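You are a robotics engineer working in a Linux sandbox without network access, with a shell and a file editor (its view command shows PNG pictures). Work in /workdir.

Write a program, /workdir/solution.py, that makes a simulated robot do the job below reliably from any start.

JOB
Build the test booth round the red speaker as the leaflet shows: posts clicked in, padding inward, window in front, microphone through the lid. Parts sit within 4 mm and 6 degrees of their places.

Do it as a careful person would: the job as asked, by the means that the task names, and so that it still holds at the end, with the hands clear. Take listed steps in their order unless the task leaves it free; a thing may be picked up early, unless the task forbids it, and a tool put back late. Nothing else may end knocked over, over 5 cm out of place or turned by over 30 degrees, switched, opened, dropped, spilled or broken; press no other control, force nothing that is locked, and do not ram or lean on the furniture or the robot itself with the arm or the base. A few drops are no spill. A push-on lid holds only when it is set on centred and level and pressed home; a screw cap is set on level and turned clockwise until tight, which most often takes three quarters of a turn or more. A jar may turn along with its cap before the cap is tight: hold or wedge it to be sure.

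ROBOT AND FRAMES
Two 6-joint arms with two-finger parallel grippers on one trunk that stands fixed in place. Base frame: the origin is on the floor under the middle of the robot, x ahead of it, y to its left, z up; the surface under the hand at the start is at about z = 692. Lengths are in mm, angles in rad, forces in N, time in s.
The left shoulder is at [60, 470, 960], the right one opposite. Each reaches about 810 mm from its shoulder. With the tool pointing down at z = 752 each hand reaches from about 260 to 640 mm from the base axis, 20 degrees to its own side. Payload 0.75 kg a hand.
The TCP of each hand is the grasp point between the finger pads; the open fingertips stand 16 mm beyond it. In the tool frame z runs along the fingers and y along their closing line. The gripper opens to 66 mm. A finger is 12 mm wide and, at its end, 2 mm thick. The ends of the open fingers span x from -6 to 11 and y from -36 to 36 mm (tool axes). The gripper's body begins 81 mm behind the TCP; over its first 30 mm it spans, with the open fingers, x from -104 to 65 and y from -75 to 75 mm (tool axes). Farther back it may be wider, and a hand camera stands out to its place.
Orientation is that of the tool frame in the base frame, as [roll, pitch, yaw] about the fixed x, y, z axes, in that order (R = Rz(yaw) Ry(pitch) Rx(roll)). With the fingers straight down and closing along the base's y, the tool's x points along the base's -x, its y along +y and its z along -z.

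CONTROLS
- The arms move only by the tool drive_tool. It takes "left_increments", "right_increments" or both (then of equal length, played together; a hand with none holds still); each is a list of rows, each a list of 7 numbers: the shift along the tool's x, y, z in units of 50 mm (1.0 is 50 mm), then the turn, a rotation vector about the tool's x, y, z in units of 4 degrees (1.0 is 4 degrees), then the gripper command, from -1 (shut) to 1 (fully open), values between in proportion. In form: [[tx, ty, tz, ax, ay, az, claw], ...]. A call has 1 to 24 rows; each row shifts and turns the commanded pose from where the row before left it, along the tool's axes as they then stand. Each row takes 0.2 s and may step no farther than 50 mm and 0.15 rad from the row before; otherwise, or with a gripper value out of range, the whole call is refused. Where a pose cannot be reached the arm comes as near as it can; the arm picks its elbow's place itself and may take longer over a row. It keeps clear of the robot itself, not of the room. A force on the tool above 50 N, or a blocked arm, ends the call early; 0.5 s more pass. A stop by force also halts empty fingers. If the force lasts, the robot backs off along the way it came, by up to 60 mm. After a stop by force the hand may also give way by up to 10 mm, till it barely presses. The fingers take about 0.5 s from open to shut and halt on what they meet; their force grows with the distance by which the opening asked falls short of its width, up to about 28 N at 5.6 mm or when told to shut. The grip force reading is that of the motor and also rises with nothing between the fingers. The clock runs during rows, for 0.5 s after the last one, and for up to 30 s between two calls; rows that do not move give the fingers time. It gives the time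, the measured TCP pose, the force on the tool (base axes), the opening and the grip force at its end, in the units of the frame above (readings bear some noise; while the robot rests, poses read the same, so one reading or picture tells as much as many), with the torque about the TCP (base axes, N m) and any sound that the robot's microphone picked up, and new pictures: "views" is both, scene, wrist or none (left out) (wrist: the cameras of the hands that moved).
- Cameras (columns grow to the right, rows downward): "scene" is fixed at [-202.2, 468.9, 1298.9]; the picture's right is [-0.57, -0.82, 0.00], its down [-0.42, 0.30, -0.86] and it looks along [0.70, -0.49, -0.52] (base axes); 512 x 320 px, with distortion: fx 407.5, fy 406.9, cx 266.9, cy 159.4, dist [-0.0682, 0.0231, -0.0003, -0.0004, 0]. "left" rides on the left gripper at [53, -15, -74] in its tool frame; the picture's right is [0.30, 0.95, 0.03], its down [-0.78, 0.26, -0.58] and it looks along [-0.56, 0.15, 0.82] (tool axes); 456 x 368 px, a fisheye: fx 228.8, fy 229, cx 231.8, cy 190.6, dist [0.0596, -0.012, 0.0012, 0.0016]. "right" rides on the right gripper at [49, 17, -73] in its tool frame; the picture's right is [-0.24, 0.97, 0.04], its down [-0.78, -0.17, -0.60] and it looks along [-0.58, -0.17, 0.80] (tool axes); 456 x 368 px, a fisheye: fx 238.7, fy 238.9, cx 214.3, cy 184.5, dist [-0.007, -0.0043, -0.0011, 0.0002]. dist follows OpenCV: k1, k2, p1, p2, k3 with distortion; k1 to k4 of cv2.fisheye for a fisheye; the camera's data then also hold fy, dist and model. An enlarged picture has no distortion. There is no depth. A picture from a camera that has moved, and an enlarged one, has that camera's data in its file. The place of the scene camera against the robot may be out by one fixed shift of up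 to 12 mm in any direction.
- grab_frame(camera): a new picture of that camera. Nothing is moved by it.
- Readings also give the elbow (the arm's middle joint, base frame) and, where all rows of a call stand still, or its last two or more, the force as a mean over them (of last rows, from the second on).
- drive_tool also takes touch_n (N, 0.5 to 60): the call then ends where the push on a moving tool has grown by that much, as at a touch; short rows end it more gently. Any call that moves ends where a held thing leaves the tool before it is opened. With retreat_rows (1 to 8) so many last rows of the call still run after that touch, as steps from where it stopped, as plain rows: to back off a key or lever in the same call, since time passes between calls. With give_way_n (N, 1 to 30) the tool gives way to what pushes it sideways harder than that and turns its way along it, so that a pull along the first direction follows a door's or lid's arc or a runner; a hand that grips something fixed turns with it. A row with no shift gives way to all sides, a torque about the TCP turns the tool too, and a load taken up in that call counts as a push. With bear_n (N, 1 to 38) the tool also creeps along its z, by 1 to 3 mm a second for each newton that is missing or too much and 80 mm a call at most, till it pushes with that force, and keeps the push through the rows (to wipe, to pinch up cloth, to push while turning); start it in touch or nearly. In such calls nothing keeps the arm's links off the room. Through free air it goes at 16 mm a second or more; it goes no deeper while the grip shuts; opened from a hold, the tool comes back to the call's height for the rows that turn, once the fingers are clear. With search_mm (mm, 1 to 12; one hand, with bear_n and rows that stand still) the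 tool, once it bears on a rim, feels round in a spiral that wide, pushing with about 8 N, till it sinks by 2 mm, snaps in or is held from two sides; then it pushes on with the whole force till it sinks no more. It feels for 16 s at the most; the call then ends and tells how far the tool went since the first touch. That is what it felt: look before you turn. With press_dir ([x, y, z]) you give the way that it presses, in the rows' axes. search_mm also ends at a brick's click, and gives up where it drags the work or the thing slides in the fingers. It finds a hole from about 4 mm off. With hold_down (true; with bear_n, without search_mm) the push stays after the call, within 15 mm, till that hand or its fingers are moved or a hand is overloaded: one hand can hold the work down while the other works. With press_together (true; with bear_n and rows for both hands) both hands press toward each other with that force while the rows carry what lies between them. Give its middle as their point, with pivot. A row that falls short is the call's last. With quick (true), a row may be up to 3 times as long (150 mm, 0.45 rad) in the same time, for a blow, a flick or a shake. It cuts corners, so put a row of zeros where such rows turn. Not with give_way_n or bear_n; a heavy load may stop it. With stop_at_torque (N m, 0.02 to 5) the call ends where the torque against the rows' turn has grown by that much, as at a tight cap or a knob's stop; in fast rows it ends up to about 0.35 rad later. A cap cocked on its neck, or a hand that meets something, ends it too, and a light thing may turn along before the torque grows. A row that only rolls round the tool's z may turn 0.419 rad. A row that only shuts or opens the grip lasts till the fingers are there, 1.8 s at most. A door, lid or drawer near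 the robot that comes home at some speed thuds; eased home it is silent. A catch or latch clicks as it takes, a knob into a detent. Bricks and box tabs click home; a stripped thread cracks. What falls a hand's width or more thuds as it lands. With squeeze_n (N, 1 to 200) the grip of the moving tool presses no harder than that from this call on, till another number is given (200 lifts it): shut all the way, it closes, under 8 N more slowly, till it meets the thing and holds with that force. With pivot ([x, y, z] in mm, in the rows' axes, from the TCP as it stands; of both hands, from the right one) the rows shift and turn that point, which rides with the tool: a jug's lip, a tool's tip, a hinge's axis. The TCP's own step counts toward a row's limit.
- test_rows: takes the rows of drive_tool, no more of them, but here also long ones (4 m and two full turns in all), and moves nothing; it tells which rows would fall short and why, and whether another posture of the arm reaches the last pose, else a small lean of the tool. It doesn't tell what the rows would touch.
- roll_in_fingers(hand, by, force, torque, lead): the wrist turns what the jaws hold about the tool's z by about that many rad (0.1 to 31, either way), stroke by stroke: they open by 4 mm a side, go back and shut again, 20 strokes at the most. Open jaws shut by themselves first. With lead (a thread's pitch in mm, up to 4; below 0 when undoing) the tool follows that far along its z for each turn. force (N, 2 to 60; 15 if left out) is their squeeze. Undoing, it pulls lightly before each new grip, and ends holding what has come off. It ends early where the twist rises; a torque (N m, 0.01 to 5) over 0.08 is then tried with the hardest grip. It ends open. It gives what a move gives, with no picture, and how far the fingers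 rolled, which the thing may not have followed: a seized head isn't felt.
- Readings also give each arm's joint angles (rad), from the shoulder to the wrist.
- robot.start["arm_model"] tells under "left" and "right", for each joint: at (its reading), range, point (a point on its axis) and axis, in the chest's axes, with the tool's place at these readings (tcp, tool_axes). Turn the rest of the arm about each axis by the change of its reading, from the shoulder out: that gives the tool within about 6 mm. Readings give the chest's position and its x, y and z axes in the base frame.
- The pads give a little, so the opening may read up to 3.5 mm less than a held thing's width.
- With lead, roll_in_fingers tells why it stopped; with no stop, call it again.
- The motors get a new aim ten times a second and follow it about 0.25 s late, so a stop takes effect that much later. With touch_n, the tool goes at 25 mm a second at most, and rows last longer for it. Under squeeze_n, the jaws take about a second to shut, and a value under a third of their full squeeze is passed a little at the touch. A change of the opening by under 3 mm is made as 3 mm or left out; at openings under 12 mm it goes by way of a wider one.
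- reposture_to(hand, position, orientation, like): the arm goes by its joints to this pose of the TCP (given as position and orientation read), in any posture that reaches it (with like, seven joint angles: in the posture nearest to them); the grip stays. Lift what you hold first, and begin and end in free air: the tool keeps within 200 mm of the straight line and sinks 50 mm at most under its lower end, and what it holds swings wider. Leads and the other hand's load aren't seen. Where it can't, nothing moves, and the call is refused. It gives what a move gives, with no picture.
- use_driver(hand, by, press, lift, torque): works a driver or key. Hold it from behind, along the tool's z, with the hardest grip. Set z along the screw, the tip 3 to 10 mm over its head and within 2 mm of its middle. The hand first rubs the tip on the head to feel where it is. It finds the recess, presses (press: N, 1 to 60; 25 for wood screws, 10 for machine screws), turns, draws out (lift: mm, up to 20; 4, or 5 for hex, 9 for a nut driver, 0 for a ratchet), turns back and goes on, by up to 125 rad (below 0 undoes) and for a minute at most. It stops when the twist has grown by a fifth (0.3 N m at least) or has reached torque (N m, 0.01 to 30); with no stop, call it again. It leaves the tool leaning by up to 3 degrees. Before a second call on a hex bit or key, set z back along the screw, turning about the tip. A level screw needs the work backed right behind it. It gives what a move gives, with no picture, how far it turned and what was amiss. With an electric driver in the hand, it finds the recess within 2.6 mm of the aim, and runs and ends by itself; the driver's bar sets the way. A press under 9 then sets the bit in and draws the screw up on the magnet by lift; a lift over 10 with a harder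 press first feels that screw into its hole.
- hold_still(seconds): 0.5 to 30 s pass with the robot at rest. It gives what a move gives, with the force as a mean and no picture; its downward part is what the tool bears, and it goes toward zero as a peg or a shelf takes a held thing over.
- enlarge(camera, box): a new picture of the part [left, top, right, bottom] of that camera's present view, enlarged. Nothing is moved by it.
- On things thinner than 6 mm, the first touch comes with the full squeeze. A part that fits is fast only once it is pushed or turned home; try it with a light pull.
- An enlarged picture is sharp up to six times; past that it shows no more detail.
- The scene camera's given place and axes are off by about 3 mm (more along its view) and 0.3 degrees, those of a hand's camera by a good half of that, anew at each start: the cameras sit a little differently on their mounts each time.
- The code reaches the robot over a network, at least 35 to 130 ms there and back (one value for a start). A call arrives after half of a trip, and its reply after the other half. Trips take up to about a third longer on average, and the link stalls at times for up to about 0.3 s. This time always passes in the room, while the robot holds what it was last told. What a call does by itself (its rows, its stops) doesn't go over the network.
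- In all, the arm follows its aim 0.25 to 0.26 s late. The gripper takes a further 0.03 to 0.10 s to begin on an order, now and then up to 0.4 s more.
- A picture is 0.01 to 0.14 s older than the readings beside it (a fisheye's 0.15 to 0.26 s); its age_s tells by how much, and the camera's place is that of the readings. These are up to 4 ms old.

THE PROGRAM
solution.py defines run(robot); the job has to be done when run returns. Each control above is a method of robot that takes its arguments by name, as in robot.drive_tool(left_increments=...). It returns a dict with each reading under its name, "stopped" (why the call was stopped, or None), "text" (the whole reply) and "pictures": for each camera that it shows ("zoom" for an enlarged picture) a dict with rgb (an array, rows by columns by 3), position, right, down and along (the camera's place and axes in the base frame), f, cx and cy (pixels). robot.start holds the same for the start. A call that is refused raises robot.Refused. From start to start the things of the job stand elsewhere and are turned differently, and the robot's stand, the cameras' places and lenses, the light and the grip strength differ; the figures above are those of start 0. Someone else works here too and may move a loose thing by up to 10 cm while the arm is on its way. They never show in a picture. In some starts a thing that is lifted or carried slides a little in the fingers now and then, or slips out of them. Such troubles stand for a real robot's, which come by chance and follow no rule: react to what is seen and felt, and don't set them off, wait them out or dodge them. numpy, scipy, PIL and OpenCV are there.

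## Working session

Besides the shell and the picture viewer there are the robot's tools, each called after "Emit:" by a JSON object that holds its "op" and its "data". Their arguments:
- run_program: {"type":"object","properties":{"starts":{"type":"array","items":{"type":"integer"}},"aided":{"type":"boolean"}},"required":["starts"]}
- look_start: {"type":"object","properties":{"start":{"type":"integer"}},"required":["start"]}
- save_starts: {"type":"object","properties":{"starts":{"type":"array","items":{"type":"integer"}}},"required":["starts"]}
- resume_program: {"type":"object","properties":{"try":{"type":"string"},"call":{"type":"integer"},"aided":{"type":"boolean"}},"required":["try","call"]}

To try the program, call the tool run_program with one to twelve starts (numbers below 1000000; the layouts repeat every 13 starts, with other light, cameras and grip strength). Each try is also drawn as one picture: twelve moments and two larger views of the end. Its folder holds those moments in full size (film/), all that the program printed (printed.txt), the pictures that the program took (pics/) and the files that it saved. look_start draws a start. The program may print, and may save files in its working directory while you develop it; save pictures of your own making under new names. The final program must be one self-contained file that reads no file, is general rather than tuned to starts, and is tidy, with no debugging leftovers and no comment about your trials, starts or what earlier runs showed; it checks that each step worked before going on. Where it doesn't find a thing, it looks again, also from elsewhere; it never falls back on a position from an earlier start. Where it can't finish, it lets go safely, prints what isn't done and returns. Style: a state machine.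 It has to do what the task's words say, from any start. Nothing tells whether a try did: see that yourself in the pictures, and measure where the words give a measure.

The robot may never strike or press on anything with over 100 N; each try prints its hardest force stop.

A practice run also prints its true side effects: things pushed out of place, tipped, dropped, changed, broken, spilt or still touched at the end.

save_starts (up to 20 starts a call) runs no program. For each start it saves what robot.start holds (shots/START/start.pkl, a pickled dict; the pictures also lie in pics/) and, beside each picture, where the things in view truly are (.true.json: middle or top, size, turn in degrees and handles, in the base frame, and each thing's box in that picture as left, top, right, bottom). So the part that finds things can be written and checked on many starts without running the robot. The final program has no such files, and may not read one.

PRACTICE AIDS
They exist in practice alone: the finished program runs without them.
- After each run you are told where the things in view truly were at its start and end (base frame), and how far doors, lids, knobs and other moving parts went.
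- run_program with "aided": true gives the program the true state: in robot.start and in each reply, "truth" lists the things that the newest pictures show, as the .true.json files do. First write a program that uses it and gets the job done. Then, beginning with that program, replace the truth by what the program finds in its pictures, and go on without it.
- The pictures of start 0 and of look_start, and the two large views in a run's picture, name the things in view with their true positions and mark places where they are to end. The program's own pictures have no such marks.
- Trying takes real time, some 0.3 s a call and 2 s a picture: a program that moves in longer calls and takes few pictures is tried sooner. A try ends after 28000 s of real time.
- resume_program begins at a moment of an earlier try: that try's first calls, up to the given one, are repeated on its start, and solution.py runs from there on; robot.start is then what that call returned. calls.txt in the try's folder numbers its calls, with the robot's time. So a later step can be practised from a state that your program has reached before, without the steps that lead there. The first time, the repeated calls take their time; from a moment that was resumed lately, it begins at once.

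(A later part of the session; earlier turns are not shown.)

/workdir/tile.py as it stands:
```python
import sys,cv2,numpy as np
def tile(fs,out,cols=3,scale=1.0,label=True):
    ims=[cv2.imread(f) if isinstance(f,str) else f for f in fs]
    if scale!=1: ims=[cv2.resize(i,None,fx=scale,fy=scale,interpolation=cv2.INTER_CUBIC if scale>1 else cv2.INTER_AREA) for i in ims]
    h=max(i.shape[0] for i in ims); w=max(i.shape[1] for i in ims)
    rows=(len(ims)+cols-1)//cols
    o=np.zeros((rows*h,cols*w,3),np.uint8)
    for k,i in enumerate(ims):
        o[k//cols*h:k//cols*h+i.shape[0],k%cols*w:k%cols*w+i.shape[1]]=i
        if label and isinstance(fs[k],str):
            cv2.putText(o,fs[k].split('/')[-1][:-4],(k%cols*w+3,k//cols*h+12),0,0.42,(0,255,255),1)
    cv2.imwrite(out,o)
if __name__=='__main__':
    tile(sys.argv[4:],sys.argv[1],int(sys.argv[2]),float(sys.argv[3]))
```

```bash
cd /workdir && cat src/i_space.py src/j_plan.py
```

```text
# ---------------------------------------------------------------- free space

def moved_balls(frame, balls):
    return np.column_stack([apply(frame, balls[:, :3]), balls[:, 3]])


def ball_gap(first, second):
    return (cdist(first[:, :3], second[:, :3]) - first[:, 3:] - second[:, 3]).min(1)


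def tool_balls(arm, opening=None):
    """The hand at this opening; without one, the hand as it is now with what it holds."""
    balls = hand_balls(arm.width if opening is None else opening, arm.camera.on_tool[:3, 3])
    if opening is None and arm.load is not None:
        balls = np.concatenate([balls, moved_balls(arm.load.local, arm.load.kind.balls * arm.load.scale[[0, 1, 2, 0]])])
    return balls


def arm_balls(arm, joints, on_tool):
    tool, points, _ = arm.chain.links(joints)
    shares = np.linspace(0, 1, 7)[:, None]
    forearm = np.column_stack([points[2] + shares * (points[3] - points[2]), np.full(7, 42)])
    return moved_balls(arm.hand.parent.local, np.concatenate([moved_balls(tool, on_tool), forearm]))


class Boxes:
    def __init__(self, nodes):
        boxes = [(inv(node.world() @ pose(middle * node.scale)), half * node.scale)
                 for node in nodes for middle, half in node.shape.boxes]
        self.frames = np.concatenate([frame[:3] for frame, _ in boxes]).astype(np.float32)
        self.halves = np.concatenate([half for _, half in boxes]).astype(np.float32)

    def gap(self, balls):
        local = self.frames[:, :3] @ balls[:, :3].T.astype(np.float32) + self.frames[:, 3:]
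        out = (np.abs(local) - self.halves[:, None]).reshape(-1, 3, len(balls))
        return (np.sqrt((np.maximum(out, 0) ** 2).sum(1)) + np.minimum(out.max(1), 0)).min(0) - balls[:, 3]


class Space:
    """Where one arm can go, with the other arm (unless it is `alone`) and these things as they stand now."""

    MARGIN = 24.0

    def __init__(self, arm, things, alone=False):
        self.arm, self.on_tool = arm, tool_balls(arm)
        self.boxes = Boxes([thing for thing in things if thing is not arm.load])
        other = arm.other
        self.other = None if alone else arm_balls(other, other.hand.joints, tool_balls(other, other.width))

    def gaps(self, path, on_tool=None):
        """Clearance at each of these postures."""
        balls = np.concatenate([arm_balls(self.arm, q, self.on_tool if on_tool is None else on_tool) for q in path])
        gaps = self.boxes.gap(balls)
        if self.other is not None:
            gaps = np.minimum(gaps, ball_gap(balls, self.other))
        return gaps.reshape(len(path), -1).min(1)

    def posture(self, tool):
        joints = self.arm.joints_for(tool)
        return joints if self.arm.room(joints) > 0 else None

    def _detours(self, ends, count):
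        """Postures above and round the two ends of a way, and drawn-in postures between them."""
        found = []
        for k in range(count):
            for joints in ends:
                tool = self.arm.tool_at(joints)
                inward = unit((self.arm.chain.shoulder - tool[:3, 3]) * (1, 1, 0))
                way = unit(Z + inward * RANDOM.uniform(0, k / 6) + RANDOM.normal(size=3) * min(k / 25, 0.8))
                found.append(self.posture(shifted(tool, way * RANDOM.uniform(20, 190))))
            middle = ends[0] + RANDOM.uniform(0, 1) * (ends[1] - ends[0])
            middle[1:3] = RANDOM.uniform(-0.5, 0.3), RANDOM.uniform(1.0, 1.8)
            found.append(middle)
        found = [joints for joints in found if joints is not None]
        return [joints for joints, gap in zip(found, self.gaps(found)) if gap > 8]

    def route(self, start, end):
        """A clear joint path, or None: the shortest chain of detours whose legs prove free."""
        tips = np.array([self.arm.chain.tool(joints)[:3, 3] for joints in (start, end)])
        end_gaps = np.minimum(self.gaps([start, end]) - 1.5, 8)
        for count, margin in ((8, self.MARGIN), (24, self.MARGIN), (40, self.MARGIN / 2)):
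            stops = np.array([start, end, *self._detours((start, end), count)])
            lengths = cdist(*[stops * (4, 4, 3, 1.5, 1.5, 0.7)] * 2) + 0.3
            proven = set()

            def free(a, b):
                path = joint_line(self.arm.chain, stops[a], stops[b], 22)
                away = cdist([self.arm.chain.tool(joints)[:3, 3] for joints in path], tips)
                return np.all(self.gaps(path) > np.minimum((end_gaps + margin / 150 * away).min(1), margin))

            for _ in range(12 * count):
                before = dijkstra(lengths, indices=1, return_predecessors=True)[1]
                if before[0] < 0:
                    break
                order = [0]
                while order[-1] != 1:
                    order.append(before[order[-1]])
                legs = list(zip(order, order[1:]))
                for leg in legs:
                    if leg not in proven and not free(*leg):
                        lengths[leg] = lengths[leg[::-1]] = 0
                        break
                    proven.add(leg)
                else:
                    return [joints for a, b in legs for joints in joint_line(self.arm.chain, stops[a], stops[b])]
        return None

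    def viewpoints(self, target, distances, count=200):
        """Free postures from which the hand's camera looks toward the target, each with the camera's frame."""
        found = []
        bearing = math.atan2(*(target - self.arm.chain.shoulder)[1::-1])
        for _ in range(count):
            heading, lean, spin, aside = RANDOM.uniform((-1.3, -0.3, -1.6, -0.05), (1.3, 1.3, 1.6, 0.5))
            axes = tool_axes(bearing + heading, lean) @ about_z(spin)
            gaze = axes @ unit((-aside, 0, 1)) * RANDOM.uniform(*distances)
            tool = pose(target - gaze - axes @ self.arm.camera.on_tool[:3, 3], axes)
            joints = self.posture(tool)
            if joints is not None and self.arm.room(joints) > 0.12:
                found.append((joints, tool @ self.arm.camera.on_tool))
        gaps = self.gaps([joints for joints, _ in found]) if found else []
        return [view for view, gap in zip(found, gaps) if gap > 1.6 * self.MARGIN]


# ---------------------------------------------------------------- choosing arms and grasps

BACK = 45.0     # how far before a grasp the fingers start, and how far they draw back from it
HOVER = 14.0    # height above the mouth of a place at which a part is lined up


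class Hold:
    """One arm's grasp of a part: `tool` is the tool frame in the part's frame."""

    def __init__(self, arm, grasp, tool, cost, before=None, meeting=None):
        self.arm, self.grasp, self.tool, self.cost = arm, grasp, tool, cost
        self.before, self.meeting = before, meeting     # the hold it is taken from, and the part's pose for that

    def chain(self):
        return [self] if self.before is None else self.before.chain() + [self]


def opening_for(part, grasp):
    return np.clip(grasp.width * part.scale[0] + 20, 36, OPEN)


class Planner:
    """Finds the cheapest chain of holds that takes a part from where it is to its place."""

    HANDOVER = 3.0

    def __init__(self, arms, things, part, place):
        self.arms, self.part, self.place, self.kind = arms, part, place, part.kind
        self.holds, self.cost = [], math.inf
        self.spaces = {arm: Space(arm, [thing for thing in things if thing is not part], alone=True) for arm in arms}
        own, frame = Boxes([part]), part.world()
        self.grasps = [grasp for grasp in self.kind.grasps if min(own.gap(moved_balls(
            frame @ grasp.tool(part.scale), tool_balls(arm, 0)[FINGER_BALLS:])).min() for arm in arms) > 4]

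    def _effort(self, arm, tools, opening, least_gap=1.0):
        """Cost of passing these tool poses; infinite if one is out of reach or not free."""
        path = []
        for tool in tools:
            path.append(self.spaces[arm].posture(tool))
            if path[-1] is None or np.abs(path[-1] - path[0]).max() > 1.5:
                return math.inf
        gap = self.spaces[arm].gaps(path, tool_balls(arm, opening)).min() - least_gap
        room = min(arm.room(joints) for joints in path)
        return math.inf if gap < 0 else 3 * math.exp(-gap / 3) + 3 * math.exp(-room / 0.05)

    def _turns(self, arm, frame, grasp):
        """The part's equal turns; of a round part only those that lean away from the arm."""
        outward = unit((frame[:3, 3] - arm.chain.shoulder) * (1, 1, 0))
        return [turn for turn in self.kind.turns
                if not self.kind.round or tilt_of(frame) > 0.5 or (frame @ turn)[:3, 0] @ outward > 0.2]

    def taking(self, arm, grasp):
        """The best way to take the part, where it stands, with this grasp."""
        frame, best = self.part.world(), Hold(arm, grasp, None, math.inf)
        for turn in self._turns(arm, frame, grasp):
            local = turn @ grasp.tool(self.part.scale)
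            tool = frame @ local
            if tool[2, 2] < -0.15:
                tools = shifted(tool, Z * (self.part.rise() + 10)), tool, tool @ pose(-Z * BACK)
                cost = self._effort(arm, tools, opening_for(self.part, grasp)) + 0.5 * (grasp.cost + awkwardness(tool))
                best = min(best, Hold(arm, grasp, local, cost), key=cost_of)
        return best

    def placing(self, arm, grasp, local=None):
        """Cost of putting the part in with this grasp, and the turn to put it in at."""
        frame, best = self.place.world(), (math.inf, None)
        local, least_gap = (grasp.tool(self.part.scale), 0) if local is None else (local, -3)
        travel, opening = self.kind.travel * self.part.scale[2], grasp.width * self.part.scale[0] + 8
        for turn in self.kind.turns:
            tool = frame @ turn @ local
            if tool[2, 2] < 0.05:
                tools = shifted(tool, Z * (travel + HOVER)), shifted(tool, Z * travel / 3), tool, tool @ pose(-Z * BACK)
                cost = self._effort(arm, tools, opening, least_gap) + grasp.cost + awkwardness(tool)
                best = min(best, (cost, turn), key=lambda option: option[0])
        return best

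    def _meeting(self, first, arm, local, opening):
        """Cost and pose of the part for passing it from one hold to the other arm."""
        left, right = (first.tool, local) if arm.side == "right" else (local, first.tool)
        across = unit(right[:3, 2] - left[:3, 2] + (left[:3, 3] - right[:3, 3]) / 200)
        onward = left[:3, 2] + right[:3, 2] + 0.05 * left[:3, 0]
        onward = unit(onward - across * (onward @ across))
        middle = pose((left[:3, 3] + right[:3, 3]) / 2, np.array([np.cross(across, onward), across, onward]).T)
        height, best = self.place.stand.at()[2], (math.inf, None)
        for x, above, lean in itertools.product((300, 380), (170, 250), (0.3, 0.9)):
            frame = pose((x, 0, max(height + above, 900)), tool_axes(0, lean)) @ inv(middle)
            balls = moved_balls(frame, self.kind.balls * self.part.scale[[0, 1, 2, 0]])
            if self.spaces[arm].boxes.gap(balls).min() > Space.MARGIN:
                cost = above / 500 + lean / 5 + sum(
                    self._effort(hand, (frame @ tool, frame @ tool @ pose(-Z * BACK)), opening, Space.MARGIN)
                    for hand, tool in ((first.arm, first.tool), (arm, local)))
                best = min(best, (cost, frame), key=lambda option: option[0])
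        return best

    def passing(self, holds, arm, grasp):
        """The best way to get this grasp by taking the part over from one of these holds."""
        opening, best = opening_for(self.part, grasp), Hold(arm, grasp, None, math.inf)
        givers = sorted((hold for hold in holds if hold.arm is not arm), key=cost_of)
        for turn in self.kind.turns[::3 if self.kind.round else 1]:
            local = turn @ grasp.tool(self.part.scale)
            own = moved_balls(local, tool_balls(arm, opening))
            theirs = tool_balls(arm.other, opening)
            for hold in givers:
                cost = hold.cost + self.HANDOVER + 0.5 * grasp.cost
                if cost > best.cost - 0.5:
                    break
                if hold.tool[:3, 2] @ local[:3, 2] > 0.85:
                    continue
                gap = ball_gap(own, moved_balls(hold.tool, theirs)).min() - 14
                cost += 2 * math.exp(-max(gap, 0) / 10)
                if gap > 0 and cost < best.cost - 0.5:
                    effort, frame = self._meeting(hold, arm, local, opening)
                    best = min(best, Hold(arm, grasp, local, cost + effort, hold, frame), key=cost_of)
        return best

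    def plan(self):
        """Sets `holds` to the best chain, beginning with the present hold if there is one, and `cost` to its cost."""
        held = next((Hold(arm, arm.grasp, inv(self.part.local), 0) for arm in self.arms if arm.load is self.part), None)
        pairs = [(arm, grasp) for arm in self.arms for grasp in self.grasps]
        ends = {pair: self.placing(*pair)[0] for pair in pairs}
        useful = sorted((pair for pair in pairs if ends[pair] < math.inf), key=ends.get)
        holds = [held] if held else finite(self.taking(*pair) for pair in pairs)
        done = [(hold.cost + (self.placing(hold.arm, hold.grasp, hold.tool)[0] if held else ends[hold.arm, hold.grasp]), hold)
                for hold in holds]
        for passes in range(3):
            if not holds or not useful:
                break
            least = min(map(cost_of, holds)) + self.HANDOVER
            for pair in useful:
                if least + ends[pair] < min(cost for cost, _ in done):
                    hold = self.passing(holds, *pair)
                    done.append((hold.cost + ends[pair], hold))
            if passes == 2 or least + self.HANDOVER + ends[useful[0]] + 1 > min(cost for cost, _ in done):
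                break
            holds = finite(self.passing(holds, *pair) for pair in pairs[::3])
        self.cost, last = min(done, key=lambda option: option[0], default=(math.inf, None))
        self.holds = last.chain() if self.cost < math.inf else []
        return self


def awkwardness(tool):
    """Cost of a tool that leans far, or whose camera lies on its upper side and so looks along the part."""
    return (math.acos(np.clip(-tool[2, 2], -1, 1)) / (60 * DEG)) ** 2 + 3 * max(tool[2, 0], 0)


def cost_of(hold):
    return hold.cost


def finite(holds):
    return [hold for hold in holds if hold.cost < math.inf]
```

```bash
cd /workdir && cat src/m_hands.py src/n_job.py
```

```text
# ---------------------------------------------------------------- handling the parts

class Fingers:
    """Takes parts from where they stand or from the other hand, and lets them go."""

    def __init__(self, bench):
        self.bench = bench

    def grasp(self, part, hold):
        """Closes the fingers on the part; gives its pose in the hand."""
        arm, bench = hold.arm, self.bench

        def goal(back=0.0):
            return part.world() @ hold.tool @ pose(-Z * back)

        arm.grip(opening_for(part, hold.grasp))
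        bench.reach(arm, goal(BACK))
        if not bench.sight(part, [arm], (1, 4)):
            raise Setback(f"the {part.kind.name} is not where it was", part)
        arm.glide(goal(BACK - 8))
        arm.glide(goal(hold.grasp.bite + 16))
        if not bench.sight(part, [arm], (0.3, 2), 0.4):
            raise Setback(f"the {part.kind.name} is not before the fingers", part)
        arm.glide(goal(), 9)
        for _ in range(2):
            if stride_between(arm.hand.world(), goal(), 60) > 1.4:
                arm.step(goal())
        P('   grasp', (inv(goal()) @ arm.hand.world())[:3, 3])
        if stride_between(arm.hand.world(), goal(), 60) > 5:
            raise Setback(f"the fingers do not get round the {part.kind.name}", part)
        aside = (inv(arm.hand.world()) @ goal())[:3, 3] * (1, 0, 1)
        arm.grip(0)
        if not hold.grasp.fits(arm.width, part.scale):
            raise Setback(f"the fingers missed the {part.kind.name}", part)
        return pose(aside) @ inv(hold.tool)

    def let_go(self, arm, wider=9.0):
        arm.load = None
        arm.relax()
        arm.grip(arm.width + wider)
        arm.glide(arm.hand.world() @ pose(-Z * BACK))

    def take(self, part, hold):
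        arm, stand, rise = hold.arm, part.parent, part.rise()
        part.put(arm.hand, self.grasp(part, hold), (1, 0.4, 1, 0.5, 1.5, 0.5), about=hold.tool)
        arm.load, arm.grasp, part.pressed = part, hold.grasp, False
        if arm.other.load is part:
            self.let_go(arm.other, 25)
        else:
            arm.glide(shifted(arm.hand.world(), Z * (rise + 8)), 12, free=False)
            self.bench.loosen(stand, 1)
        if not arm.holds():
            raise Setback(f"the {part.kind.name} slipped")
        self.bench.sight(part, [arm], (0.3, 2, 6))


class Insertion:
    """Lines a held part up over its place, feels it in, slides it down and presses it home."""

    # Where a part that does not go in is tried next, in mm from the middle of its place.
    NUDGES = [(0, 0)] * 3 + [*circle(0.7, 5), (0, 0), *circle(1.4, 6)]

    def __init__(self, bench, arm, place, turn):
        self.bench, self.arm, self.part, self.place, self.turn = bench, arm, arm.load, place, turn
        self.travel, self.nudge = self.part.kind.travel * self.part.scale[2], (0, 0)
        self.feet = self.part.shape.corners()[::2] * (1, 1, 0) * self.part.scale

    def _goal(self, height):
        return self.place.world() @ pose((*self.nudge, height)) @ self.turn @ inv(self.part.local)

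    def _heights(self):
        return apply(inv(self.place.world()) @ self.part.world(), self.feet)[:, 2]

    def _watch(self):
        """Brings the other hand's camera to where it sees the mouth of the place across the first camera's view."""
        mouth = apply(self.place.world() @ self.turn, self.feet + Z * (self.travel + 3))
        self.bench.watch(self.arm.other, mouth, outline(self.place.stand)[1::2])

    def _look(self):
        """Finds the booth and the held part anew with both hands' cameras."""
        bench, stand = self.bench, self.place.stand
        if not self.arm.holds():
            raise Setback(f"the {self.part.kind.name} slipped")
        points = np.concatenate([outline(stand), outline(self.part)])
        pictures = [arm.camera.close_up(points) for arm in bench.arms]
        if not bench.locate([stand] + bench.company(stand), pictures, (0.4, 3)):
            raise Setback(f"the {stand.kind.name} is not where it was", stand)
        if not bench.locate([self.part], pictures, (0.3, 2, 6), 0.5):
            raise Setback(f"the {self.part.kind.name} does not show in the hand")
        P('   seen', offs(self.part, self.place, self.turn), self._heights())

    def _line_up(self):
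        """Comes down in short steps, so that every joint trails its aim the way it is expected to."""
        for _ in range(3):
            for above in (11, 7.5, 4):
                self.arm.glide(self._goal(self.travel + above))
            if norm((self.arm.hand.world() - self._goal(0))[:2, 3]) < 1.3:
                break

    def _enter(self):
        for below in (4, 7):
            self.arm.step(self._goal(self.travel - below), free=False)
            P('   peck', self.nudge, below, offs(self.part, self.place, self.turn), round(self.travel, 1), self.arm.force)
            if self._heights().max() < max(self.travel - 3, 2):
                break
        self._look()
        return self._heights().max() < max(self.travel - 2.2, 2.6)

    def _slide(self):
        """Goes down as far as light pushes take it; tells whether the part is well in."""
        while self._heights().mean() > 3:
            before = self._heights().mean()
            self.arm.step(self._goal(max(before - 14, -1)), free=False)
            P('   down', offs(self.part, self.place, self.turn), self.arm.force)
            for force in (3, 7):
                if self._heights().mean() > max(before - 2, 3):
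                    self.arm.press(self._goal(self._heights().mean()), (force - 2, force))
                    P('   push', offs(self.part, self.place, self.turn), self.arm.force)
            if self._heights().mean() > before - 2:
                break
        return self._heights().mean() < max(3.5, 0.4 * self.travel)

    def _press(self):
        """Pushes harder and harder until it clicks or has had all it may; tells whether the part is home."""
        arm = self.arm
        for force in np.arange(6, self.part.kind.press + 1, 8):
            if arm.clicked:
                break
            arm.press(self._goal(self._heights().mean()), (force - 5, force - 2.5, force))
            P('   press', force, offs(self.part, self.place, self.turn), arm.force, arm.clicked)
        arm.relax()
        if not arm.clicked:
            self._look()
        return arm.clicked or self._heights().max() < 2.5

    def run(self):
        """A part with a shallow place is left on it after a few tries, as it lies safely there."""
        arm, shallow = self.arm, self.travel < 8
        self.bench.reach(arm, self._goal(self.travel + HOVER))
        self._watch()
        self._look()
        arm.clicked = False
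        for self.nudge in self.NUDGES[:4 if shallow else None]:
            self._line_up()
            if self._enter() and self._slide() and self._press():
                self.part.pressed = True
                return
            arm.glide(self._goal(self.travel + HOVER), 25, free=False)
            self._look()
        if not shallow:
            raise Setback(f"the {self.part.kind.name} does not go in")
        self.nudge = 0, 0
        self._line_up()
        self._enter()


# ---------------------------------------------------------------- the job

class Job:
    """The state machine: each state is a method that does one step, checks it and gives the next state."""

    PATIENCE = 7     # setbacks in a row before the job is given up

    def __init__(self, robot):
        self.bench = Bench(robot)
        self.arms, self.scout, self.fingers = self.bench.arms, Scout(self.bench), Fingers(self.bench)
        self.refused = robot.Refused
        self.base = self.plan = None
        self.parts, self.places, self.lost = [], [], []
        self.setbacks = self.most_placed = 0

    def run(self):
        state = self.survey
        while state is not None:
            try:
                state = state()
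            except (Setback, self.refused) as setback:
                print(f"Setback: {setback}")
                P('SETBACK', setback, self.arms[0].robot.n)
                self.setbacks += 1
                if getattr(setback, "lost", None) not in self.lost + [None]:
                    self.lost.append(setback.lost)
                state = self.recover if self.setbacks < self.PATIENCE + 3 else self.finish

    def survey(self):
        for arm in self.arms:
            arm.relax()
        self.bench.park(*self.arms)
        self.base = self.scout.survey()
        compare(self.bench)
        self.parts = [thing for thing in self.bench.things if isinstance(thing, Part) and thing.kind.grasps]
        for part in self.parts:
            part.origin = Place(part.kind, part.parent, part.seat, part.local)
        self.places = booth_places(self.base)
        return self.choose

    def _open_places(self):
        return [place for place in self.places if not any(place.holds(part) for part in self.parts)]

    def _plans(self, places):
        """Plans that share the loose parts of one kind out over these places."""
        parts = [part for part in self.parts if part.kind is places[0].kind and not any(p.holds(part) for p in self.places)]
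        plans = [[Planner(self.arms, self.bench.things, part, place).plan() for place in places] for part in parts]
        pairs = linear_sum_assignment([[min(plan.cost, 30) for plan in row] for row in plans])
        return [plans[i][j] for i, j in zip(*pairs)]

    def choose(self):
        """Picks the next part in the leaflet's order."""
        places = self._open_places()
        if len(self.places) - len(places) > self.most_placed:
            self.setbacks, self.most_placed = 0, len(self.places) - len(places)
        if not places:
            return self.inspect
        if self.setbacks >= self.PATIENCE:
            return self.finish
        plans = self._plans([place for place in places if place.kind is places[0].kind])
        if not finite(plans):
            raise Setback(f"there is no way to bring the {places[0].kind.name} to its place", plans[0].part)
        self.plan = max(finite(plans), key=lambda plan: plan.cost - plan.holds[-1].cost - plan.holds[0].cost)
        P('==', self.plan.kind.name, self.plan.place.seat, 'call', self.arms[0].robot.n, describe(self.plan), self.bench.belief.size.local[:2])
        return self.take

    def take(self):
        self.bench.park(self.plan.holds[0].arm.other)
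        self.fingers.take(self.plan.part, self.plan.holds[0])
        return self.carry

    def carry(self):
        """Decides how the part goes on from the hold it is in; once the job is given up, it goes back."""
        part = self.plan.part
        for place in [self.plan.place] * (self.setbacks < self.PATIENCE) + [part.origin]:
            plan = Planner(self.arms, self.bench.things, part, place).plan()
            P(' then', describe(plan))
            if plan.holds:
                self.plan = plan
                return self.insert if len(plan.holds) == 1 else self.hand_over
        raise Setback(f"there is no way on with the {part.kind.name} as it is held")

    def hand_over(self):
        part, hold = self.plan.part, self.plan.holds[1]
        self.bench.park(hold.arm)
        self.bench.reach(hold.arm.other, hold.meeting @ inv(part.local))
        self.fingers.take(part, hold)
        return self.carry

    def insert(self):
        part, place, hold = self.plan.part, self.plan.place, self.plan.holds[0]
        self.bench.park(hold.arm.other)
        Insertion(self.bench, hold.arm, place, self.plan.placing(hold.arm, hold.grasp, hold.tool)[1]).run()
        part.put(place.stand, place.local @ inv(place.world()) @ part.world(), (1, 1, 2, 1, 1, 1.5), place.seat)
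        self.fingers.let_go(hold.arm)
        return self.check

    def check(self):
        """Sees whether the part sits in its place now that the fingers are off it."""
        part, place = self.plan.part, self.plan.place
        if not self.bench.sight(part, self.arms, (0, 2)):
            raise Setback(f"the {part.kind.name} does not show in its place", part)
        P(' final', np.array(place.error(part)), (inv(place.world()) @ part.world())[:3, 3])
        if place not in self.places or not place.holds(part):
            raise Setback(f"the {part.kind.name} is not in its place")
        return self.choose

    def inspect(self):
        """A last look at the whole booth, with the hands clear of it."""
        self.bench.park(*self.arms)
        self.scout.find_again(self.base)
        return self.choose if self._open_places() else self.finish

    def recover(self):
        """Frees the hands, finds out what they hold and looks for what has gone astray."""
        bench = self.bench
        for arm in self.arms:
            arm.grip(arm.opening)
            if arm.load is not None and not arm.holds():
                if arm.load.parent is arm.hand:
                    self._note_dropped(arm.load)
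                arm.load = None
            if arm.load is None or arm.load.parent is not arm.hand:
                arm.load = None
                arm.relax()
                arm.grip(max(arm.opening, arm.width + 12))
                bench.back_off(arm, -arm.hand.world()[:3, 2], BACK)
        holder = next((arm for arm in self.arms if arm.load is not None), None)
        for arm in self.arms:
            bench.back_off(arm, Z, 130)
        if not self.places:
            return self.survey
        while self.lost:
            if not isinstance(self.lost[-1].parent, Hand):
                self.scout.find_again(self.lost[-1])
            self.lost.pop()
        if holder is None:
            return self.choose
        self.scout.find_in_hand(holder)
        return self.carry

    def _note_dropped(self, part):
        """Expects a part that has left the fingers to be straight below, in a place if there is one."""
        spot = part.at()
        place = min(part.origin, self.plan.place, key=lambda place: norm((place.world()[:3, 3] - spot)[:2]))
        if norm((place.world()[:3, 3] - spot)[:2]) < 25:
            part.put(place.stand, place.local, (2, 2, 2, 1.5, 1.5, 3), place.seat)
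        else:
            self.bench.stand_at(part, spot * (1, 1, 0), about_z(yaw_of(part.world())))
            part.doubt((4, 4, 1, 1, 1, 5), afresh=True)
        self.lost.append(part)

    def finish(self):
        """Lets go, takes the hands clear and tells what is not done."""
        for arm in self.arms:
            try:
                if arm.load is not None:
                    self.bench.lower(arm)
                    self.fingers.let_go(arm, 20)
                self.bench.park(arm)
            except (Setback, self.refused) as setback:
                print(f"The {arm.side} hand may not be clear: {setback}")
        missing = [place.kind.name for place in self._open_places()] if self.places else ["the whole booth"]
        print("Not done: " + ", ".join(missing) + "." if missing else "The booth is built.")


def run(robot):
    Job(robot).run()
```

```bash
cd /workdir && cat exp/lib1.py exp/lib2.py exp/lib3.py exp/e10.py exp/e11.py dev.py exp/sw1.py ed.py; head -c 600 exp/laydata.py
```

```text
import pickle, time, traceback
np.set_printoptions(precision=2,suppress=True,linewidth=170)
class Log:
    def __init__(s,robot):
        s.r=robot; s.start=robot.start; s.Refused=robot.Refused; s.f=open('log.pkl','wb'); s.truth={}; s.put(('start',{},s.pack(robot.start))); s.n=0
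    def put(s,x): pickle.dump(x,s.f); s.f.flush()
    def pack(s,r):
        r=dict(r); r['pictures']={c:dict(p,rgb=cv2.imencode('.png',p['rgb'])[1]) for c,p in r.get('pictures',{}).items()}
        if 'truth' in r: s.last_truth=r['truth']
        return r
    def __getattr__(s,n):
        f=getattr(s.r,n)
        def g(**k):
            try: r=f(**k)
            except s.Refused as e: s.note('refused',(n,k,str(e))); P('REFUSED',n,s.n,str(e)[:200]); raise
            s.n+=1; s.put((n,k,s.pack(r)))
            if r.get('heard') or r.get('stopped'): P('  call',s.n,'heard',r.get('heard'),'stopped',r.get('stopped'))
            return r
        return g
    def note(s,name,v): s.put(('note',name,v))
def things(T,name): return [t for t in T if t['name']==name]
def run(robot):
    try: main(Log(robot))
    except Exception as e: P(traceback.format_exc()); print('EXC',repr(e))
def true_scale(T):
    g=lambda n:[t for t in T if t['name']==n][0]['size']
    s=(g('booth base')[0]+g('wall rack')[0]+g('wall rack')[1]+g('clear window')[0]+g('sample block')[0])/(190+240+280+120+90)
    h=(g('corner post')[2]+g('clear window')[2]+g('measuring microphone')[2]+g('red speaker')[2])/(115+100+96+48)
    return np.array([s,s,h])
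def draw(fit,k=0,text=None):
    m=fit.marks[k]; a=sum(len(x.rows) for x in fit.marks[:k]); ok=fit.agreed[a:a+len(m.rows)]
    im=np.ascontiguousarray(m.picture.rgb[:,:,::-1].astype(np.uint8))
    for p,o in zip(m.in_picture()[0],ok):
        cv2.circle(im,tuple(np.round(p*16).astype(int)),13,(0,255,255) if o else (255,0,255),-1,cv2.LINE_AA,4)
    if text: cv2.putText(im,text,(3,im.shape[0]-8),0,0.45,(0,0,0),3); cv2.putText(im,text,(3,im.shape[0]-8),0,0.45,(255,255,255),1)
    return im
FITS=[0]
_locate=Bench.locate
def nameof(t): return getattr(getattr(t,'kind',None),'name',getattr(t,'name','?'))
def locate(self,things,pictures,*a,**k):
    t=time.process_time(); before=things[0].world(); ok=_locate(self,things,pictures,*a,**k); f=self.fit; FITS[0]+=1
    sv=self.belief.saved(); f.set(f.state); D=inv(before)@things[0].world()
    txt='%s %.2f/%d all %.2f chi %.0f'%(nameof(things[0]),f.match(things[0]),(f.owner==0).sum(),f.match(),f.state@f.state)
    for i in range(len(f.marks)): cv2.imwrite('f%03d_%d.jpg'%(FITS[0],i),draw(f,i,txt))
    if not f.marks: cv2.imwrite('f%03d_0.jpg'%FITS[0],pictures[0].rgb[:,:,::-1].astype(np.uint8))
    self.belief.restore(sv)
    P('  fit',FITS[0],'ok' if ok else 'FAILED',txt,D[:3,3].round(1),(rotvec(D[:3,:3])/DEG).round(1),'call',self.arms[0].robot.n)
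    return ok
Bench.locate=locate
DBG=open('dbg.txt','w')
def P(*a): print(*a,file=DBG,flush=True)
def offs(part,pl,turn):
    D=inv(pl.world())@part.world()@inv(turn); return np.r_[D[:3,3],rotvec(D[:3,:3])/DEG].round(1)
def seed(b,T,rng):
    sc=true_scale(T); B=b.belief; parts=[]
    tb=things(T,'booth base')[0]; z0=tb['foot_top_z'][0]
    b.table.put(None,pose((0,0,z0)),(0,0,3,0,0,0))
    for t in sorted(T,key=lambda t:t['name']!='wall rack'):
        n=t['name']; c=np.array(t['centre']); y=t['yaw']*DEG
        at=lambda yy=0: upright([c[0],c[1],0],y+yy); sp=(2,2,.5,.1,.1,1.5)
        if n=='booth base': o=b.base=Node(B,base_shape(),b.table,at(),(3,3,0,0,0,1),(0,0,BASE_HIGH)); o.name='base'
        elif n=='wall rack': o=b.rack=Node(B,slab_shape(RACK_HIGH),b.table,at(np.pi/2),(3,3,0,0,0,1),(0,0,RACK_HIGH)); o.name='rack'
        elif n=='lid board': o=b.board=Node(B,slab_shape(BOARD_HIGH),b.table,at(np.pi/2),(3,3,0,0,0,1),(0,0,BOARD_HIGH))
        elif n=='test booth leaflet': o=Node(B,bulk_shape((4,230),0,305),b.table,at(np.pi/2)@pose((-100*sc[0],0,0),about_y(30*DEG)))
        else:
            K,z={'sample block':(BLOCK,7),'red speaker':(SPEAKER,7),'booth lid':(LID,7),'measuring microphone':(MICROPHONE,7),'corner post':(POST,26),'clear window':(WINDOW,3.6),'padded wall':(WALL,3.6)}[n]
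            loc=at() if K is not WALL else at(np.pi)@pose([0,-6*sc[0]-1.7,0],rot(-X*t['tilt']*DEG))
            if K in(POST,WALL,WINDOW): o=Part(B,K,b.rack,inv(b.rack.local)@loc,sp if K is POST else (2,2,.5,.7,.1,1.5),(0,0,z-RACK_HIGH))
            else: o=Part(B,K,b.table,loc,sp,(0,0,z))
            parts.append(o)
        b.things.append(o)
    return parts
def layout_of(robot):
    return [t for t in LAY.values() if all(any(np.abs(np.subtract(w['centre'],u['centre'])[:2]).max()<3 for w in things(t,u['name'])) for u in robot.start['truth'] if things(t,u['name']))][0]
def describe(p): return '%.1f '%p.cost+' '.join('%s%d@%s'%(h.arm.side[0].upper(),round(np.arctan2(-h.grasp.axes[2,0],-h.grasp.axes[2,2])/DEG),h.grasp.point[[0,2]].round()) for h in p.holds)
class _Pk(pickle.Pickler):
    def persistent_id(s,o):
        if isinstance(o,Log): return 'robot'
        if isinstance(o,type) and globals().get(o.__name__) is o and o.__module__==Log.__module__: return o.__name__
        if isinstance(o,Kind): return [k for k,v in globals().items() if v is o][0]
def dump(name,obj):
    with open(name,'wb') as f: _Pk(f,protocol=1).dump(obj)
_seek=Scout.seek
def seek(self,group,camera,picture,area,rests=None,**k):
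    FITS[0]+=1; picture.known_slopes={}; rgb=picture.rgb; picture.rgb=rgb.astype(np.uint8); f0=self.bench.__dict__.pop('fit',None)
    dump('s%03d.pkl'%FITS[0],(self,group,picture,area,rests)); picture.rgb=rgb
    t=time.process_time(); ok=_seek(self,group,camera,picture,area,rests,**k); f=getattr(self.bench,'fit',None)
    txt='seek %s none'%nameof(group[0])
    if f is not None and f.marks:
        sv=self.belief.saved(); f.set(f.state)
        txt='seek %s %.2f/%d all %.2f chi %.0f'%(nameof(group[0]),f.match(group[0]),(f.owner==0).sum(),f.match(),f.state@f.state)
        cv2.imwrite('f%03d_0.jpg'%FITS[0],draw(f,0,txt)); self.belief.restore(sv)
    else: cv2.imwrite('f%03d_0.jpg'%FITS[0],picture.rgb[:,:,::-1].astype(np.uint8))
    P('  seek',FITS[0],'found' if ok else 'FAILED',txt,group[0].at().round(),round(yaw_of(group[0].world())/DEG),'%.1fs'%(time.process_time()-t),'call',self.bench.arms[0].robot.n)
    return ok
Scout.seek=seek
def compare(b):
    base=[t for t in b.things if nameof(t)=='base'][0]
    T=min(LAY.values(),key=lambda T:norm((things(T,'booth base')[0]['centre']-base.at())*(1,1,.3))); sc=true_scale(T)
    N={'base':'booth base','rack':'wall rack','board':'lid board','sample block':'sample block','speaker':'red speaker','lid':'booth lid','microphone':'measuring microphone','post':'corner post','window':'clear window','padded wall':'padded wall','leaflet':'test booth leaflet'}
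    P('  truesize',sc[1:]*100-100); out=[]; d0=(base.at()-things(T,'booth base')[0]['centre'])[:2]
    for t in b.things:
        n=nameof(t)
        if n in N and things(T,N[n]):
            c=t.at(t.shape.ball()[0]); u=min(things(T,N[n]),key=lambda u:norm(u['centre']-c)); d=norm((c-u['centre'])[:2]-d0)
            y=wrap(yaw_of(t.world())/DEG-u['yaw']-{'rack':90,'board':90,'leaflet':90,'padded wall':180}.get(n,0),360 if n=='base' else 360/len(t.kind.turns))*(not t.kind.round)
            P('  cmp',n,round(d,1),round(y,1),'' if t.parent is b.table else apply(inv(t.parent.world()),t.at())/t.scale)
            if d>(35 if n=='leaflet' else 4) or abs(y)>3: out.append('%s %.0f %.0f'%(n,d,y))
        elif n=='holder': P('  cmp holder',apply(inv(t.parent.world()),t.at())/t.scale)
    print('survey',b.arms[0].robot.n,'cpu %.0f'%time.process_time(),len(b.things),d0.round(),(b.belief.scale-sc)[1:]*100,out)
def main(robot):
    b=Bench(robot)
    for a in b.arms: a.relax()
    for a in b.arms: b.park(a)
    Scout(b).survey(); compare(b)
def main(robot):
    Job(robot).run(); print('cpu %.0f'%time.process_time())
import pickle,sys,glob,time,json,os
for _f in sorted(glob.glob('/workdir/src/[a-y]_*.py')): exec(compile(open(_f).read(),_f,'exec'))
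from tile import tile
np.set_printoptions(precision=2,suppress=True,linewidth=170)
def rundir(n,s='*'): return glob.glob('/workdir/runs/%03d_start%s'%(int(n),s))[0]
def load(n,s='*'):
    f=open(rundir(n,s)+'/log.pkl','rb'); out=[]
    try:
        while True: out.append(pickle.load(f))
    except (EOFError,pickle.UnpicklingError): pass
    return out[0] if isinstance(out[0],list) else out
def truth_of(log):
    T={}
    for n,k,r in log:
        if n!='note':
            for t in r.get('truth',[]): T[t['name'],tuple(t['centre'])]=t
    return list(T.values())
def true_scale(T):
    g=lambda n:[t for t in T if t['name']==n][0]['size']
    s=(g('booth base')[0]+g('wall rack')[0]+g('wall rack')[1]+g('clear window')[0]+g('sample block')[0])/(190+240+280+120+90)
    h=(g('corner post')[2]+g('clear window')[2]+g('measuring microphone')[2]+g('red speaker')[2])/(115+100+96+48)
    return np.array([s,s,h])

def unpack(p): return Picture(dict(p,rgb=cv2.imdecode(p['rgb'],1)))
def reading(r,side): return pose(r[side+'_position'],Rotation.from_euler('xyz',r[side+'_orientation']).as_matrix())
exec(open('/workdir/exp/laydata.py').read())
def P(*a): pass
class _Un(pickle.Unpickler):
    def persistent_load(s,k): return None if k=='robot' else globals()[k]
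def undump(f): return _Un(open(f,'rb')).load()
def things(T,name): return [t for t in T if t['name']==name]
import sys; sys.path.insert(0,'/workdir')
import dev
from dev import *
_l=dev.likeness
for g in (1,.3):
  dev.likeness=lambda p,b,pl,n,t:_l(p,b,pl,n,t*g)
  for run,st,ks in (('019',0,(1,2,4,6,7)),('019',3,(1,2,4,9)),('019',9,(1,3,4,6,13))):
    out=[]
    for k in ks:
        sc,group,pic,area,rests=undump(f'runs/{run}_start{st}/s{k:03d}.pkl'); pic.rgb=pic.rgb.astype(np.float32)
        t=things(LAY[st],'booth base')[0]; eye=pic.camera.at()
        sw=Sweep(sc.bench,group,pic); S={}
        f=sw._best_in
        def bi(*a):
            r=f(*a); S[tuple(r[1]),a[2].tobytes()]=r[0]; return r
        sw._best_in=bi
        C=sw.candidates(area[0]*(1,1,2),area[1]*(1,1,2),(0,),4)
        out.append(' '.join(('%s%.2f'%('-' if norm(unit(s+Z*(sc.bench.table.at()[2]+12)-eye)-unit(t['centre']-eye))>.13 else 'T' if abs(wrap(yaw_of(a)/DEG-t['yaw'],180))<15 else 'q',S[tuple(s),a.tobytes()])).replace('0.','') for s,a in C))
    print(g,st,' | '.join(out))
import glob
def sub(f,*pairs):
    f=(glob.glob('/workdir/src/'+f+'_*.py') or ['/workdir/'+f])[0]; s=open(f).read()
    for a,b in zip(pairs[::2],pairs[1::2]):
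        assert s.count(a)==1,(f,s.count(a),a[:80]); s=s.replace(a,b)
    open(f,'w').write(s)
LAY={0: [{'name': 'booth base', 'centre': [424.0, -31.0, 704.0], 'size': [169.0, 169.0, 23.0], 'yaw': -170.0, 'tilt': 0, 'foot_top_z': [692.0, 715.0], 'box': [153, 75, 290, 202]}, {'name': 'sample block', 'centre': [378.0, -322.0, 706.0], 'size': [80.0, 50.0, 14.0], 'yaw': 102.0, 'tilt': 0, 'foot_top_z': [699.0, 713.0], 'box': [48, 131, 90, 174]}, {'name': 'red speaker', 'centre': [362.0, -248.0, 722.0], 'size': [45.0, 45.0, 45.0], 'yaw': 171.0, 'tilt': 0, 'foot_top_z': [699.0, 745.0], 'box': [72, 122, 109, 158]}, {'name': 'clear window', 'centre': [304.0, 230.0, 743.0], 'size': [107.0, 4.0, 9
```

```bash
cd /workdir && for s in 26 28 30 34; do echo == $s; grep -v 'fit.* ok' runs/020_start$s/dbg.txt | head -24 | cut -c1-150; done; ls runs/020_start30 | head -30; ls runs
```

```text
== 26
  seek 1 FAILED seek base 0.54/175 all 0.54 chi 11 [  0.   0. 752.] 0 1.3s call 8
  seek 2 FAILED seek base 0.62/194 all 0.62 chi 4 [  0.   0. 752.] 0 1.3s call 15
  seek 3 FAILED seek base 0.39/244 all 0.39 chi 13 [  0.   0. 752.] 0 1.3s call 19
  seek 4 FAILED seek base none [  0.   0. 752.] 0 1.2s call 22
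  seek 5 FAILED seek base 0.61/194 all 0.61 chi 2 [  0.   0. 752.] 0 1.4s call 27
SETBACK the base is nowhere to be seen 27
  seek 6 FAILED seek base none [  0.   0. 752.] 0 1.1s call 40
  seek 7 FAILED seek base 0.44/226 all 0.44 chi 6 [  0.   0. 752.] 0 1.3s call 45
  seek 8 FAILED seek base 0.54/206 all 0.54 chi 1 [  0.   0. 752.] 0 1.2s call 49
  seek 9 FAILED seek base none [  0.   0. 752.] 0 1.2s call 52
  seek 10 FAILED seek base none [  0.   0. 752.] 0 1.2s call 57
SETBACK the base is nowhere to be seen 57
  seek 11 FAILED seek base none [  0.   0. 752.] 0 1.2s call 72
  seek 12 FAILED seek base 0.48/123 all 0.48 chi 1 [  0.   0. 752.] 0 1.3s call 79
  seek 13 FAILED seek base 0.68/104 all 0.68 chi 17 [  0.   0. 752.] 0 1.5s call 87
  seek 14 found seek base 0.81/162 all 0.81 chi 22 [402. -42. 734.] 13 1.3s call 91
  pocket 0.7069707870483398
  calibrated [-11.45 -10.14]
  seek 31 FAILED seek leaflet 0.28/25 all 0.28 chi 0 [  0.  -0. 694.] 0 0.5s call 133
  seek 32 FAILED seek leaflet 0.27/26 all 0.27 chi 0 [  0.  -0. 694.] 0 0.5s call 136
  seek 33 FAILED seek leaflet 0.39/44 all 0.39 chi 0 [  0.  -0. 694.] 0 0.5s call 139
  seek 34 FAILED seek leaflet 0.51/43 all 0.51 chi 0 [  0.  -0. 694.] 0 0.5s call 145
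  seek 35 FAILED seek leaflet 0.29/28 all 0.29 chi 0 [  0.  -0. 694.] 0 0.4s call 148
  seek 36 FAILED seek leaflet 0.29/28 all 0.29 chi 0 [  0.  -0. 694.] 0 0.5s call 151
== 28
  seek 1 FAILED seek base 0.50/212 all 0.50 chi 13 [  0.   0. 698.] 0 1.3s call 9
  seek 2 FAILED seek base none [  0.   0. 698.] 0 1.2s call 14
  seek 3 FAILED seek base none [  0.   0. 698.] 0 1.1s call 18
  seek 4 found seek base 0.97/270 all 0.97 chi 3 [502. -72. 710.] 11 1.3s call 22
  pocket 0.7885661125183105
  calibrated [-7.44 -6.46]
  seek 21 FAILED seek leaflet 0.25/9 all 0.25 chi 0 [ -0.   0. 704.] 0 0.5s call 66
  seek 22 FAILED seek leaflet 0.38/16 all 0.38 chi 0 [ -0.   0. 704.] 0 0.4s call 69
  seek 23 FAILED seek leaflet 0.32/28 all 0.32 chi 1 [ -0.   0. 704.] 0 0.5s call 72
  seek 24 FAILED seek leaflet 0.29/28 all 0.29 chi 0 [ -0.   0. 704.] 0 0.5s call 75
  seek 25 FAILED seek leaflet 0.29/28 all 0.29 chi 0 [ -0.   0. 704.] 0 0.5s call 78
  seek 26 FAILED seek leaflet 0.47/34 all 0.47 chi 0 [ -0.   0. 704.] 0 0.4s call 81
  seek 27 FAILED seek leaflet 0.52/33 all 0.52 chi 0 [ -0.   0. 704.] 0 0.5s call 84
SETBACK the leaflet is nowhere to be seen 84
  seek 28 FAILED seek base 0.38/61 all 0.38 chi 1 [  0.   0. 698.] 0 1.3s call 102
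  seek 29 found seek base 0.84/201 all 0.84 chi 2 [522. -85. 712.] 13 1.4s call 109
  pocket 0.7996444225311279
  calibrated [-7.49 -6.96]
  seek 46 FAILED seek leaflet 0.42/40 all 0.42 chi 0 [  0.  -0. 704.] 0 0.5s call 151
  seek 47 FAILED seek leaflet 0.30/20 all 0.30 chi 0 [  0.  -0. 704.] 0 0.4s call 154
  seek 48 FAILED seek leaflet 0.30/20 all 0.30 chi 0 [  0.  -0. 704.] 0 0.5s call 157
  seek 49 FAILED seek leaflet 0.46/52 all 0.46 chi 8 [  0.  -0. 704.] 0 0.5s call 160
  seek 50 FAILED seek leaflet 0.29/21 all 0.29 chi 0 [  0.  -0. 704.] 0 0.4s call 163
  seek 51 FAILED seek leaflet 0.40/30 all 0.40 chi 0 [  0.  -0. 704.] 0 0.5s call 166
== 30
  seek 1 found seek base 1.00/158 all 1.00 chi 2 [ 426. -225.  780.] -11 1.3s call 7
  pocket 0.6760806083679199
  calibrated [ 1.95 -1.06]
  seek 18 FAILED seek leaflet 0.54/61 all 0.54 chi 1 [ -0.  -0. 744.] 0 0.5s call 51
  seek 19 FAILED seek leaflet 0.57/21 all 0.57 chi 1 [ -0.  -0. 744.] 0 0.6s call 56
  seek 20 FAILED seek leaflet 0.44/25 all 0.44 chi 1 [ -0.  -0. 744.] 0 0.4s call 59
  seek 21 FAILED seek leaflet 0.53/32 all 0.53 chi 0 [ -0.  -0. 744.] 0 0.4s call 62
  seek 22 FAILED seek leaflet 0.50/14 all 0.50 chi 1 [ -0.  -0. 744.] 0 0.5s call 65
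  seek 23 FAILED seek leaflet 0.50/24 all 0.50 chi 1 [ -0.  -0. 744.] 0 0.6s call 69
  seek 24 found seek leaflet 0.60/53 all 0.60 chi 9 [ 716. -231.  785.] 8 0.5s call 72
SETBACK the leaflet is nowhere to be seen 72
  seek 25 found seek base 1.00/203 all 1.00 chi 2 [ 408. -227.  776.] -9 1.3s call 84
  pocket 0.7397310256958007
  calibrated [ 2.01 -0.1 ]
  seek 42 FAILED seek leaflet 0.60/62 all 0.60 chi 10 [ -0.  -0. 743.] 0 0.5s call 126
  seek 43 FAILED seek leaflet 0.56/52 all 0.56 chi 7 [ -0.  -0. 743.] 0 0.5s call 130
  seek 44 found seek leaflet 0.62/37 all 0.62 chi 4 [ 718. -231.  784.] 7 0.5s call 134
  fit 45 FAILED leaflet 0.57/44 all 0.57 chi 2 [-0.4 -3.6  0.2] [-0.6  0.3  1. ] call 136
  seek 46 FAILED seek leaflet 0.57/46 all 0.57 chi 3 [ 718. -231.  784.] 7 0.5s call 139
  seek 47 FAILED seek leaflet 0.53/19 all 0.53 chi 0 [ 718. -231.  784.] 7 0.4s call 142
  seek 48 FAILED seek leaflet 0.36/33 all 0.36 chi 1 [ 718. -231.  784.] 7 0.5s call 145
  seek 49 FAILED seek leaflet 0.58/24 all 0.58 chi 1 [ 718. -231.  784.] 7 0.5s call 149
SETBACK the leaflet is nowhere to be seen 149
  seek 50 found seek base 1.00/175 all 1.00 chi 3 [ 420. -226.  778.] -10 1.1s call 162
== 34
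  seek 1 FAILED seek base 0.52/140 all 0.52 chi 2 [  0.   0. 766.] 0 1.3s call 10
  seek 2 FAILED seek base none [  0.   0. 766.] 0 1.3s call 17
  seek 3 FAILED seek base 0.39/151 all 0.39 chi 8 [  0.   0. 766.] 0 1.3s call 24
  seek 4 FAILED seek base 0.50/80 all 0.50 chi 8 [  0.   0. 766.] 0 1.4s call 30
  seek 5 FAILED seek base 0.56/88 all 0.56 chi 20 [  0.   0. 766.] 0 1.4s call 36
SETBACK the base is nowhere to be seen 36
  seek 6 FAILED seek base 0.22/101 all 0.22 chi 1 [  0.   0. 766.] 0 1.3s call 52
  seek 7 FAILED seek base none [  0.   0. 766.] 0 1.3s call 58
  seek 8 FAILED seek base 0.51/183 all 0.51 chi 5 [  0.   0. 766.] 0 1.5s call 64
  seek 9 FAILED seek base 0.35/75 all 0.35 chi 2 [  0.   0. 766.] 0 1.4s call 69
  seek 10 FAILED seek base 0.39/228 all 0.39 chi 7 [  0.   0. 766.] 0 1.4s call 77
SETBACK the base is nowhere to be seen 77
  seek 11 FAILED seek base 0.50/154 all 0.50 chi 3 [  0.   0. 766.] 0 1.3s call 91
  seek 12 FAILED seek base 0.51/102 all 0.51 chi 28 [  0.   0. 766.] 0 1.3s call 96
  seek 13 FAILED seek base 0.29/198 all 0.29 chi 4 [  0.   0. 766.] 0 1.2s call 100
  seek 14 FAILED seek base none [  0.   0. 766.] 0 1.2s call 107
  seek 15 FAILED seek base none [  0.   0. 766.] 0 1.2s call 115
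SETBACK the base is nowhere to be seen 115
  seek 16 FAILED seek base none [  0.   0. 766.] 0 1.2s call 129
  seek 17 FAILED seek base 0.23/124 all 0.23 chi 2 [  0.   0. 766.] 0 1.3s call 135
  seek 18 FAILED seek base 0.39/69 all 0.39 chi 4 [  0.   0. 766.] 0 1.3s call 142
  seek 19 FAILED seek base 0.50/70 all 0.50 chi 5 [  0.   0. 766.] 0 1.2s call 148
  seek 20 FAILED seek base 0.42/306 all 0.42 chi 2 [  0.   0. 766.] 0 1.2s call 155
SETBACK the base is nowhere to be seen 155
calls.txt
dbg.txt
f001_0.jpg
f002_0.jpg
f003_0.jpg
f004_0.jpg
f005_0.jpg
f006_0.jpg
f007_0.jpg
f008_0.jpg
f009_0.jpg
f010_0.jpg
f011_0.jpg
f012_0.jpg
f013_0.jpg
f014_0.jpg
f015_0.jpg
f016_0.jpg
f017_0.jpg
f018_0.jpg
f019_0.jpg
f020_0.jpg
f021_0.jpg
f022_0.jpg
f023_0.jpg
f024_0.jpg
f025_0.jpg
f026_0.jpg
f027_0.jpg
f028_0.jpg
002_start6
003_start0
004_start0
005_start10
005_start12
005_start3
005_start6
006_start0
006_start13
007_start0
008_start0
009_start2
009_start3
010_start9
011_start0
011_start9
012_start0
013_start0
014_start0
014_start9
015_start1
017_start0
017_start4
017_start9
018_start0
018_start6
019_start0
019_start3
019_start6
019_start9
020_start26
020_start28
020_start29
020_start30
020_start32
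020_start34
020_start36
020_start37
020_start38
```

```bash
cd /workdir && rm -f v/a.png; python3 tile.py v/a.png 3 1 runs/020_start30/f018_0.jpg runs/020_start30/f024_0.jpg runs/020_start30/f042_0.jpg runs/020_start28/f026_0.jpg runs/020_start28/f027_0.jpg runs/020_start28/f049_0.jpg runs/020_start26/f033_0.jpg runs/020_start26/f034_0.jpg runs/020_start26/f035_0.jpg
```

```text
(no output)
```

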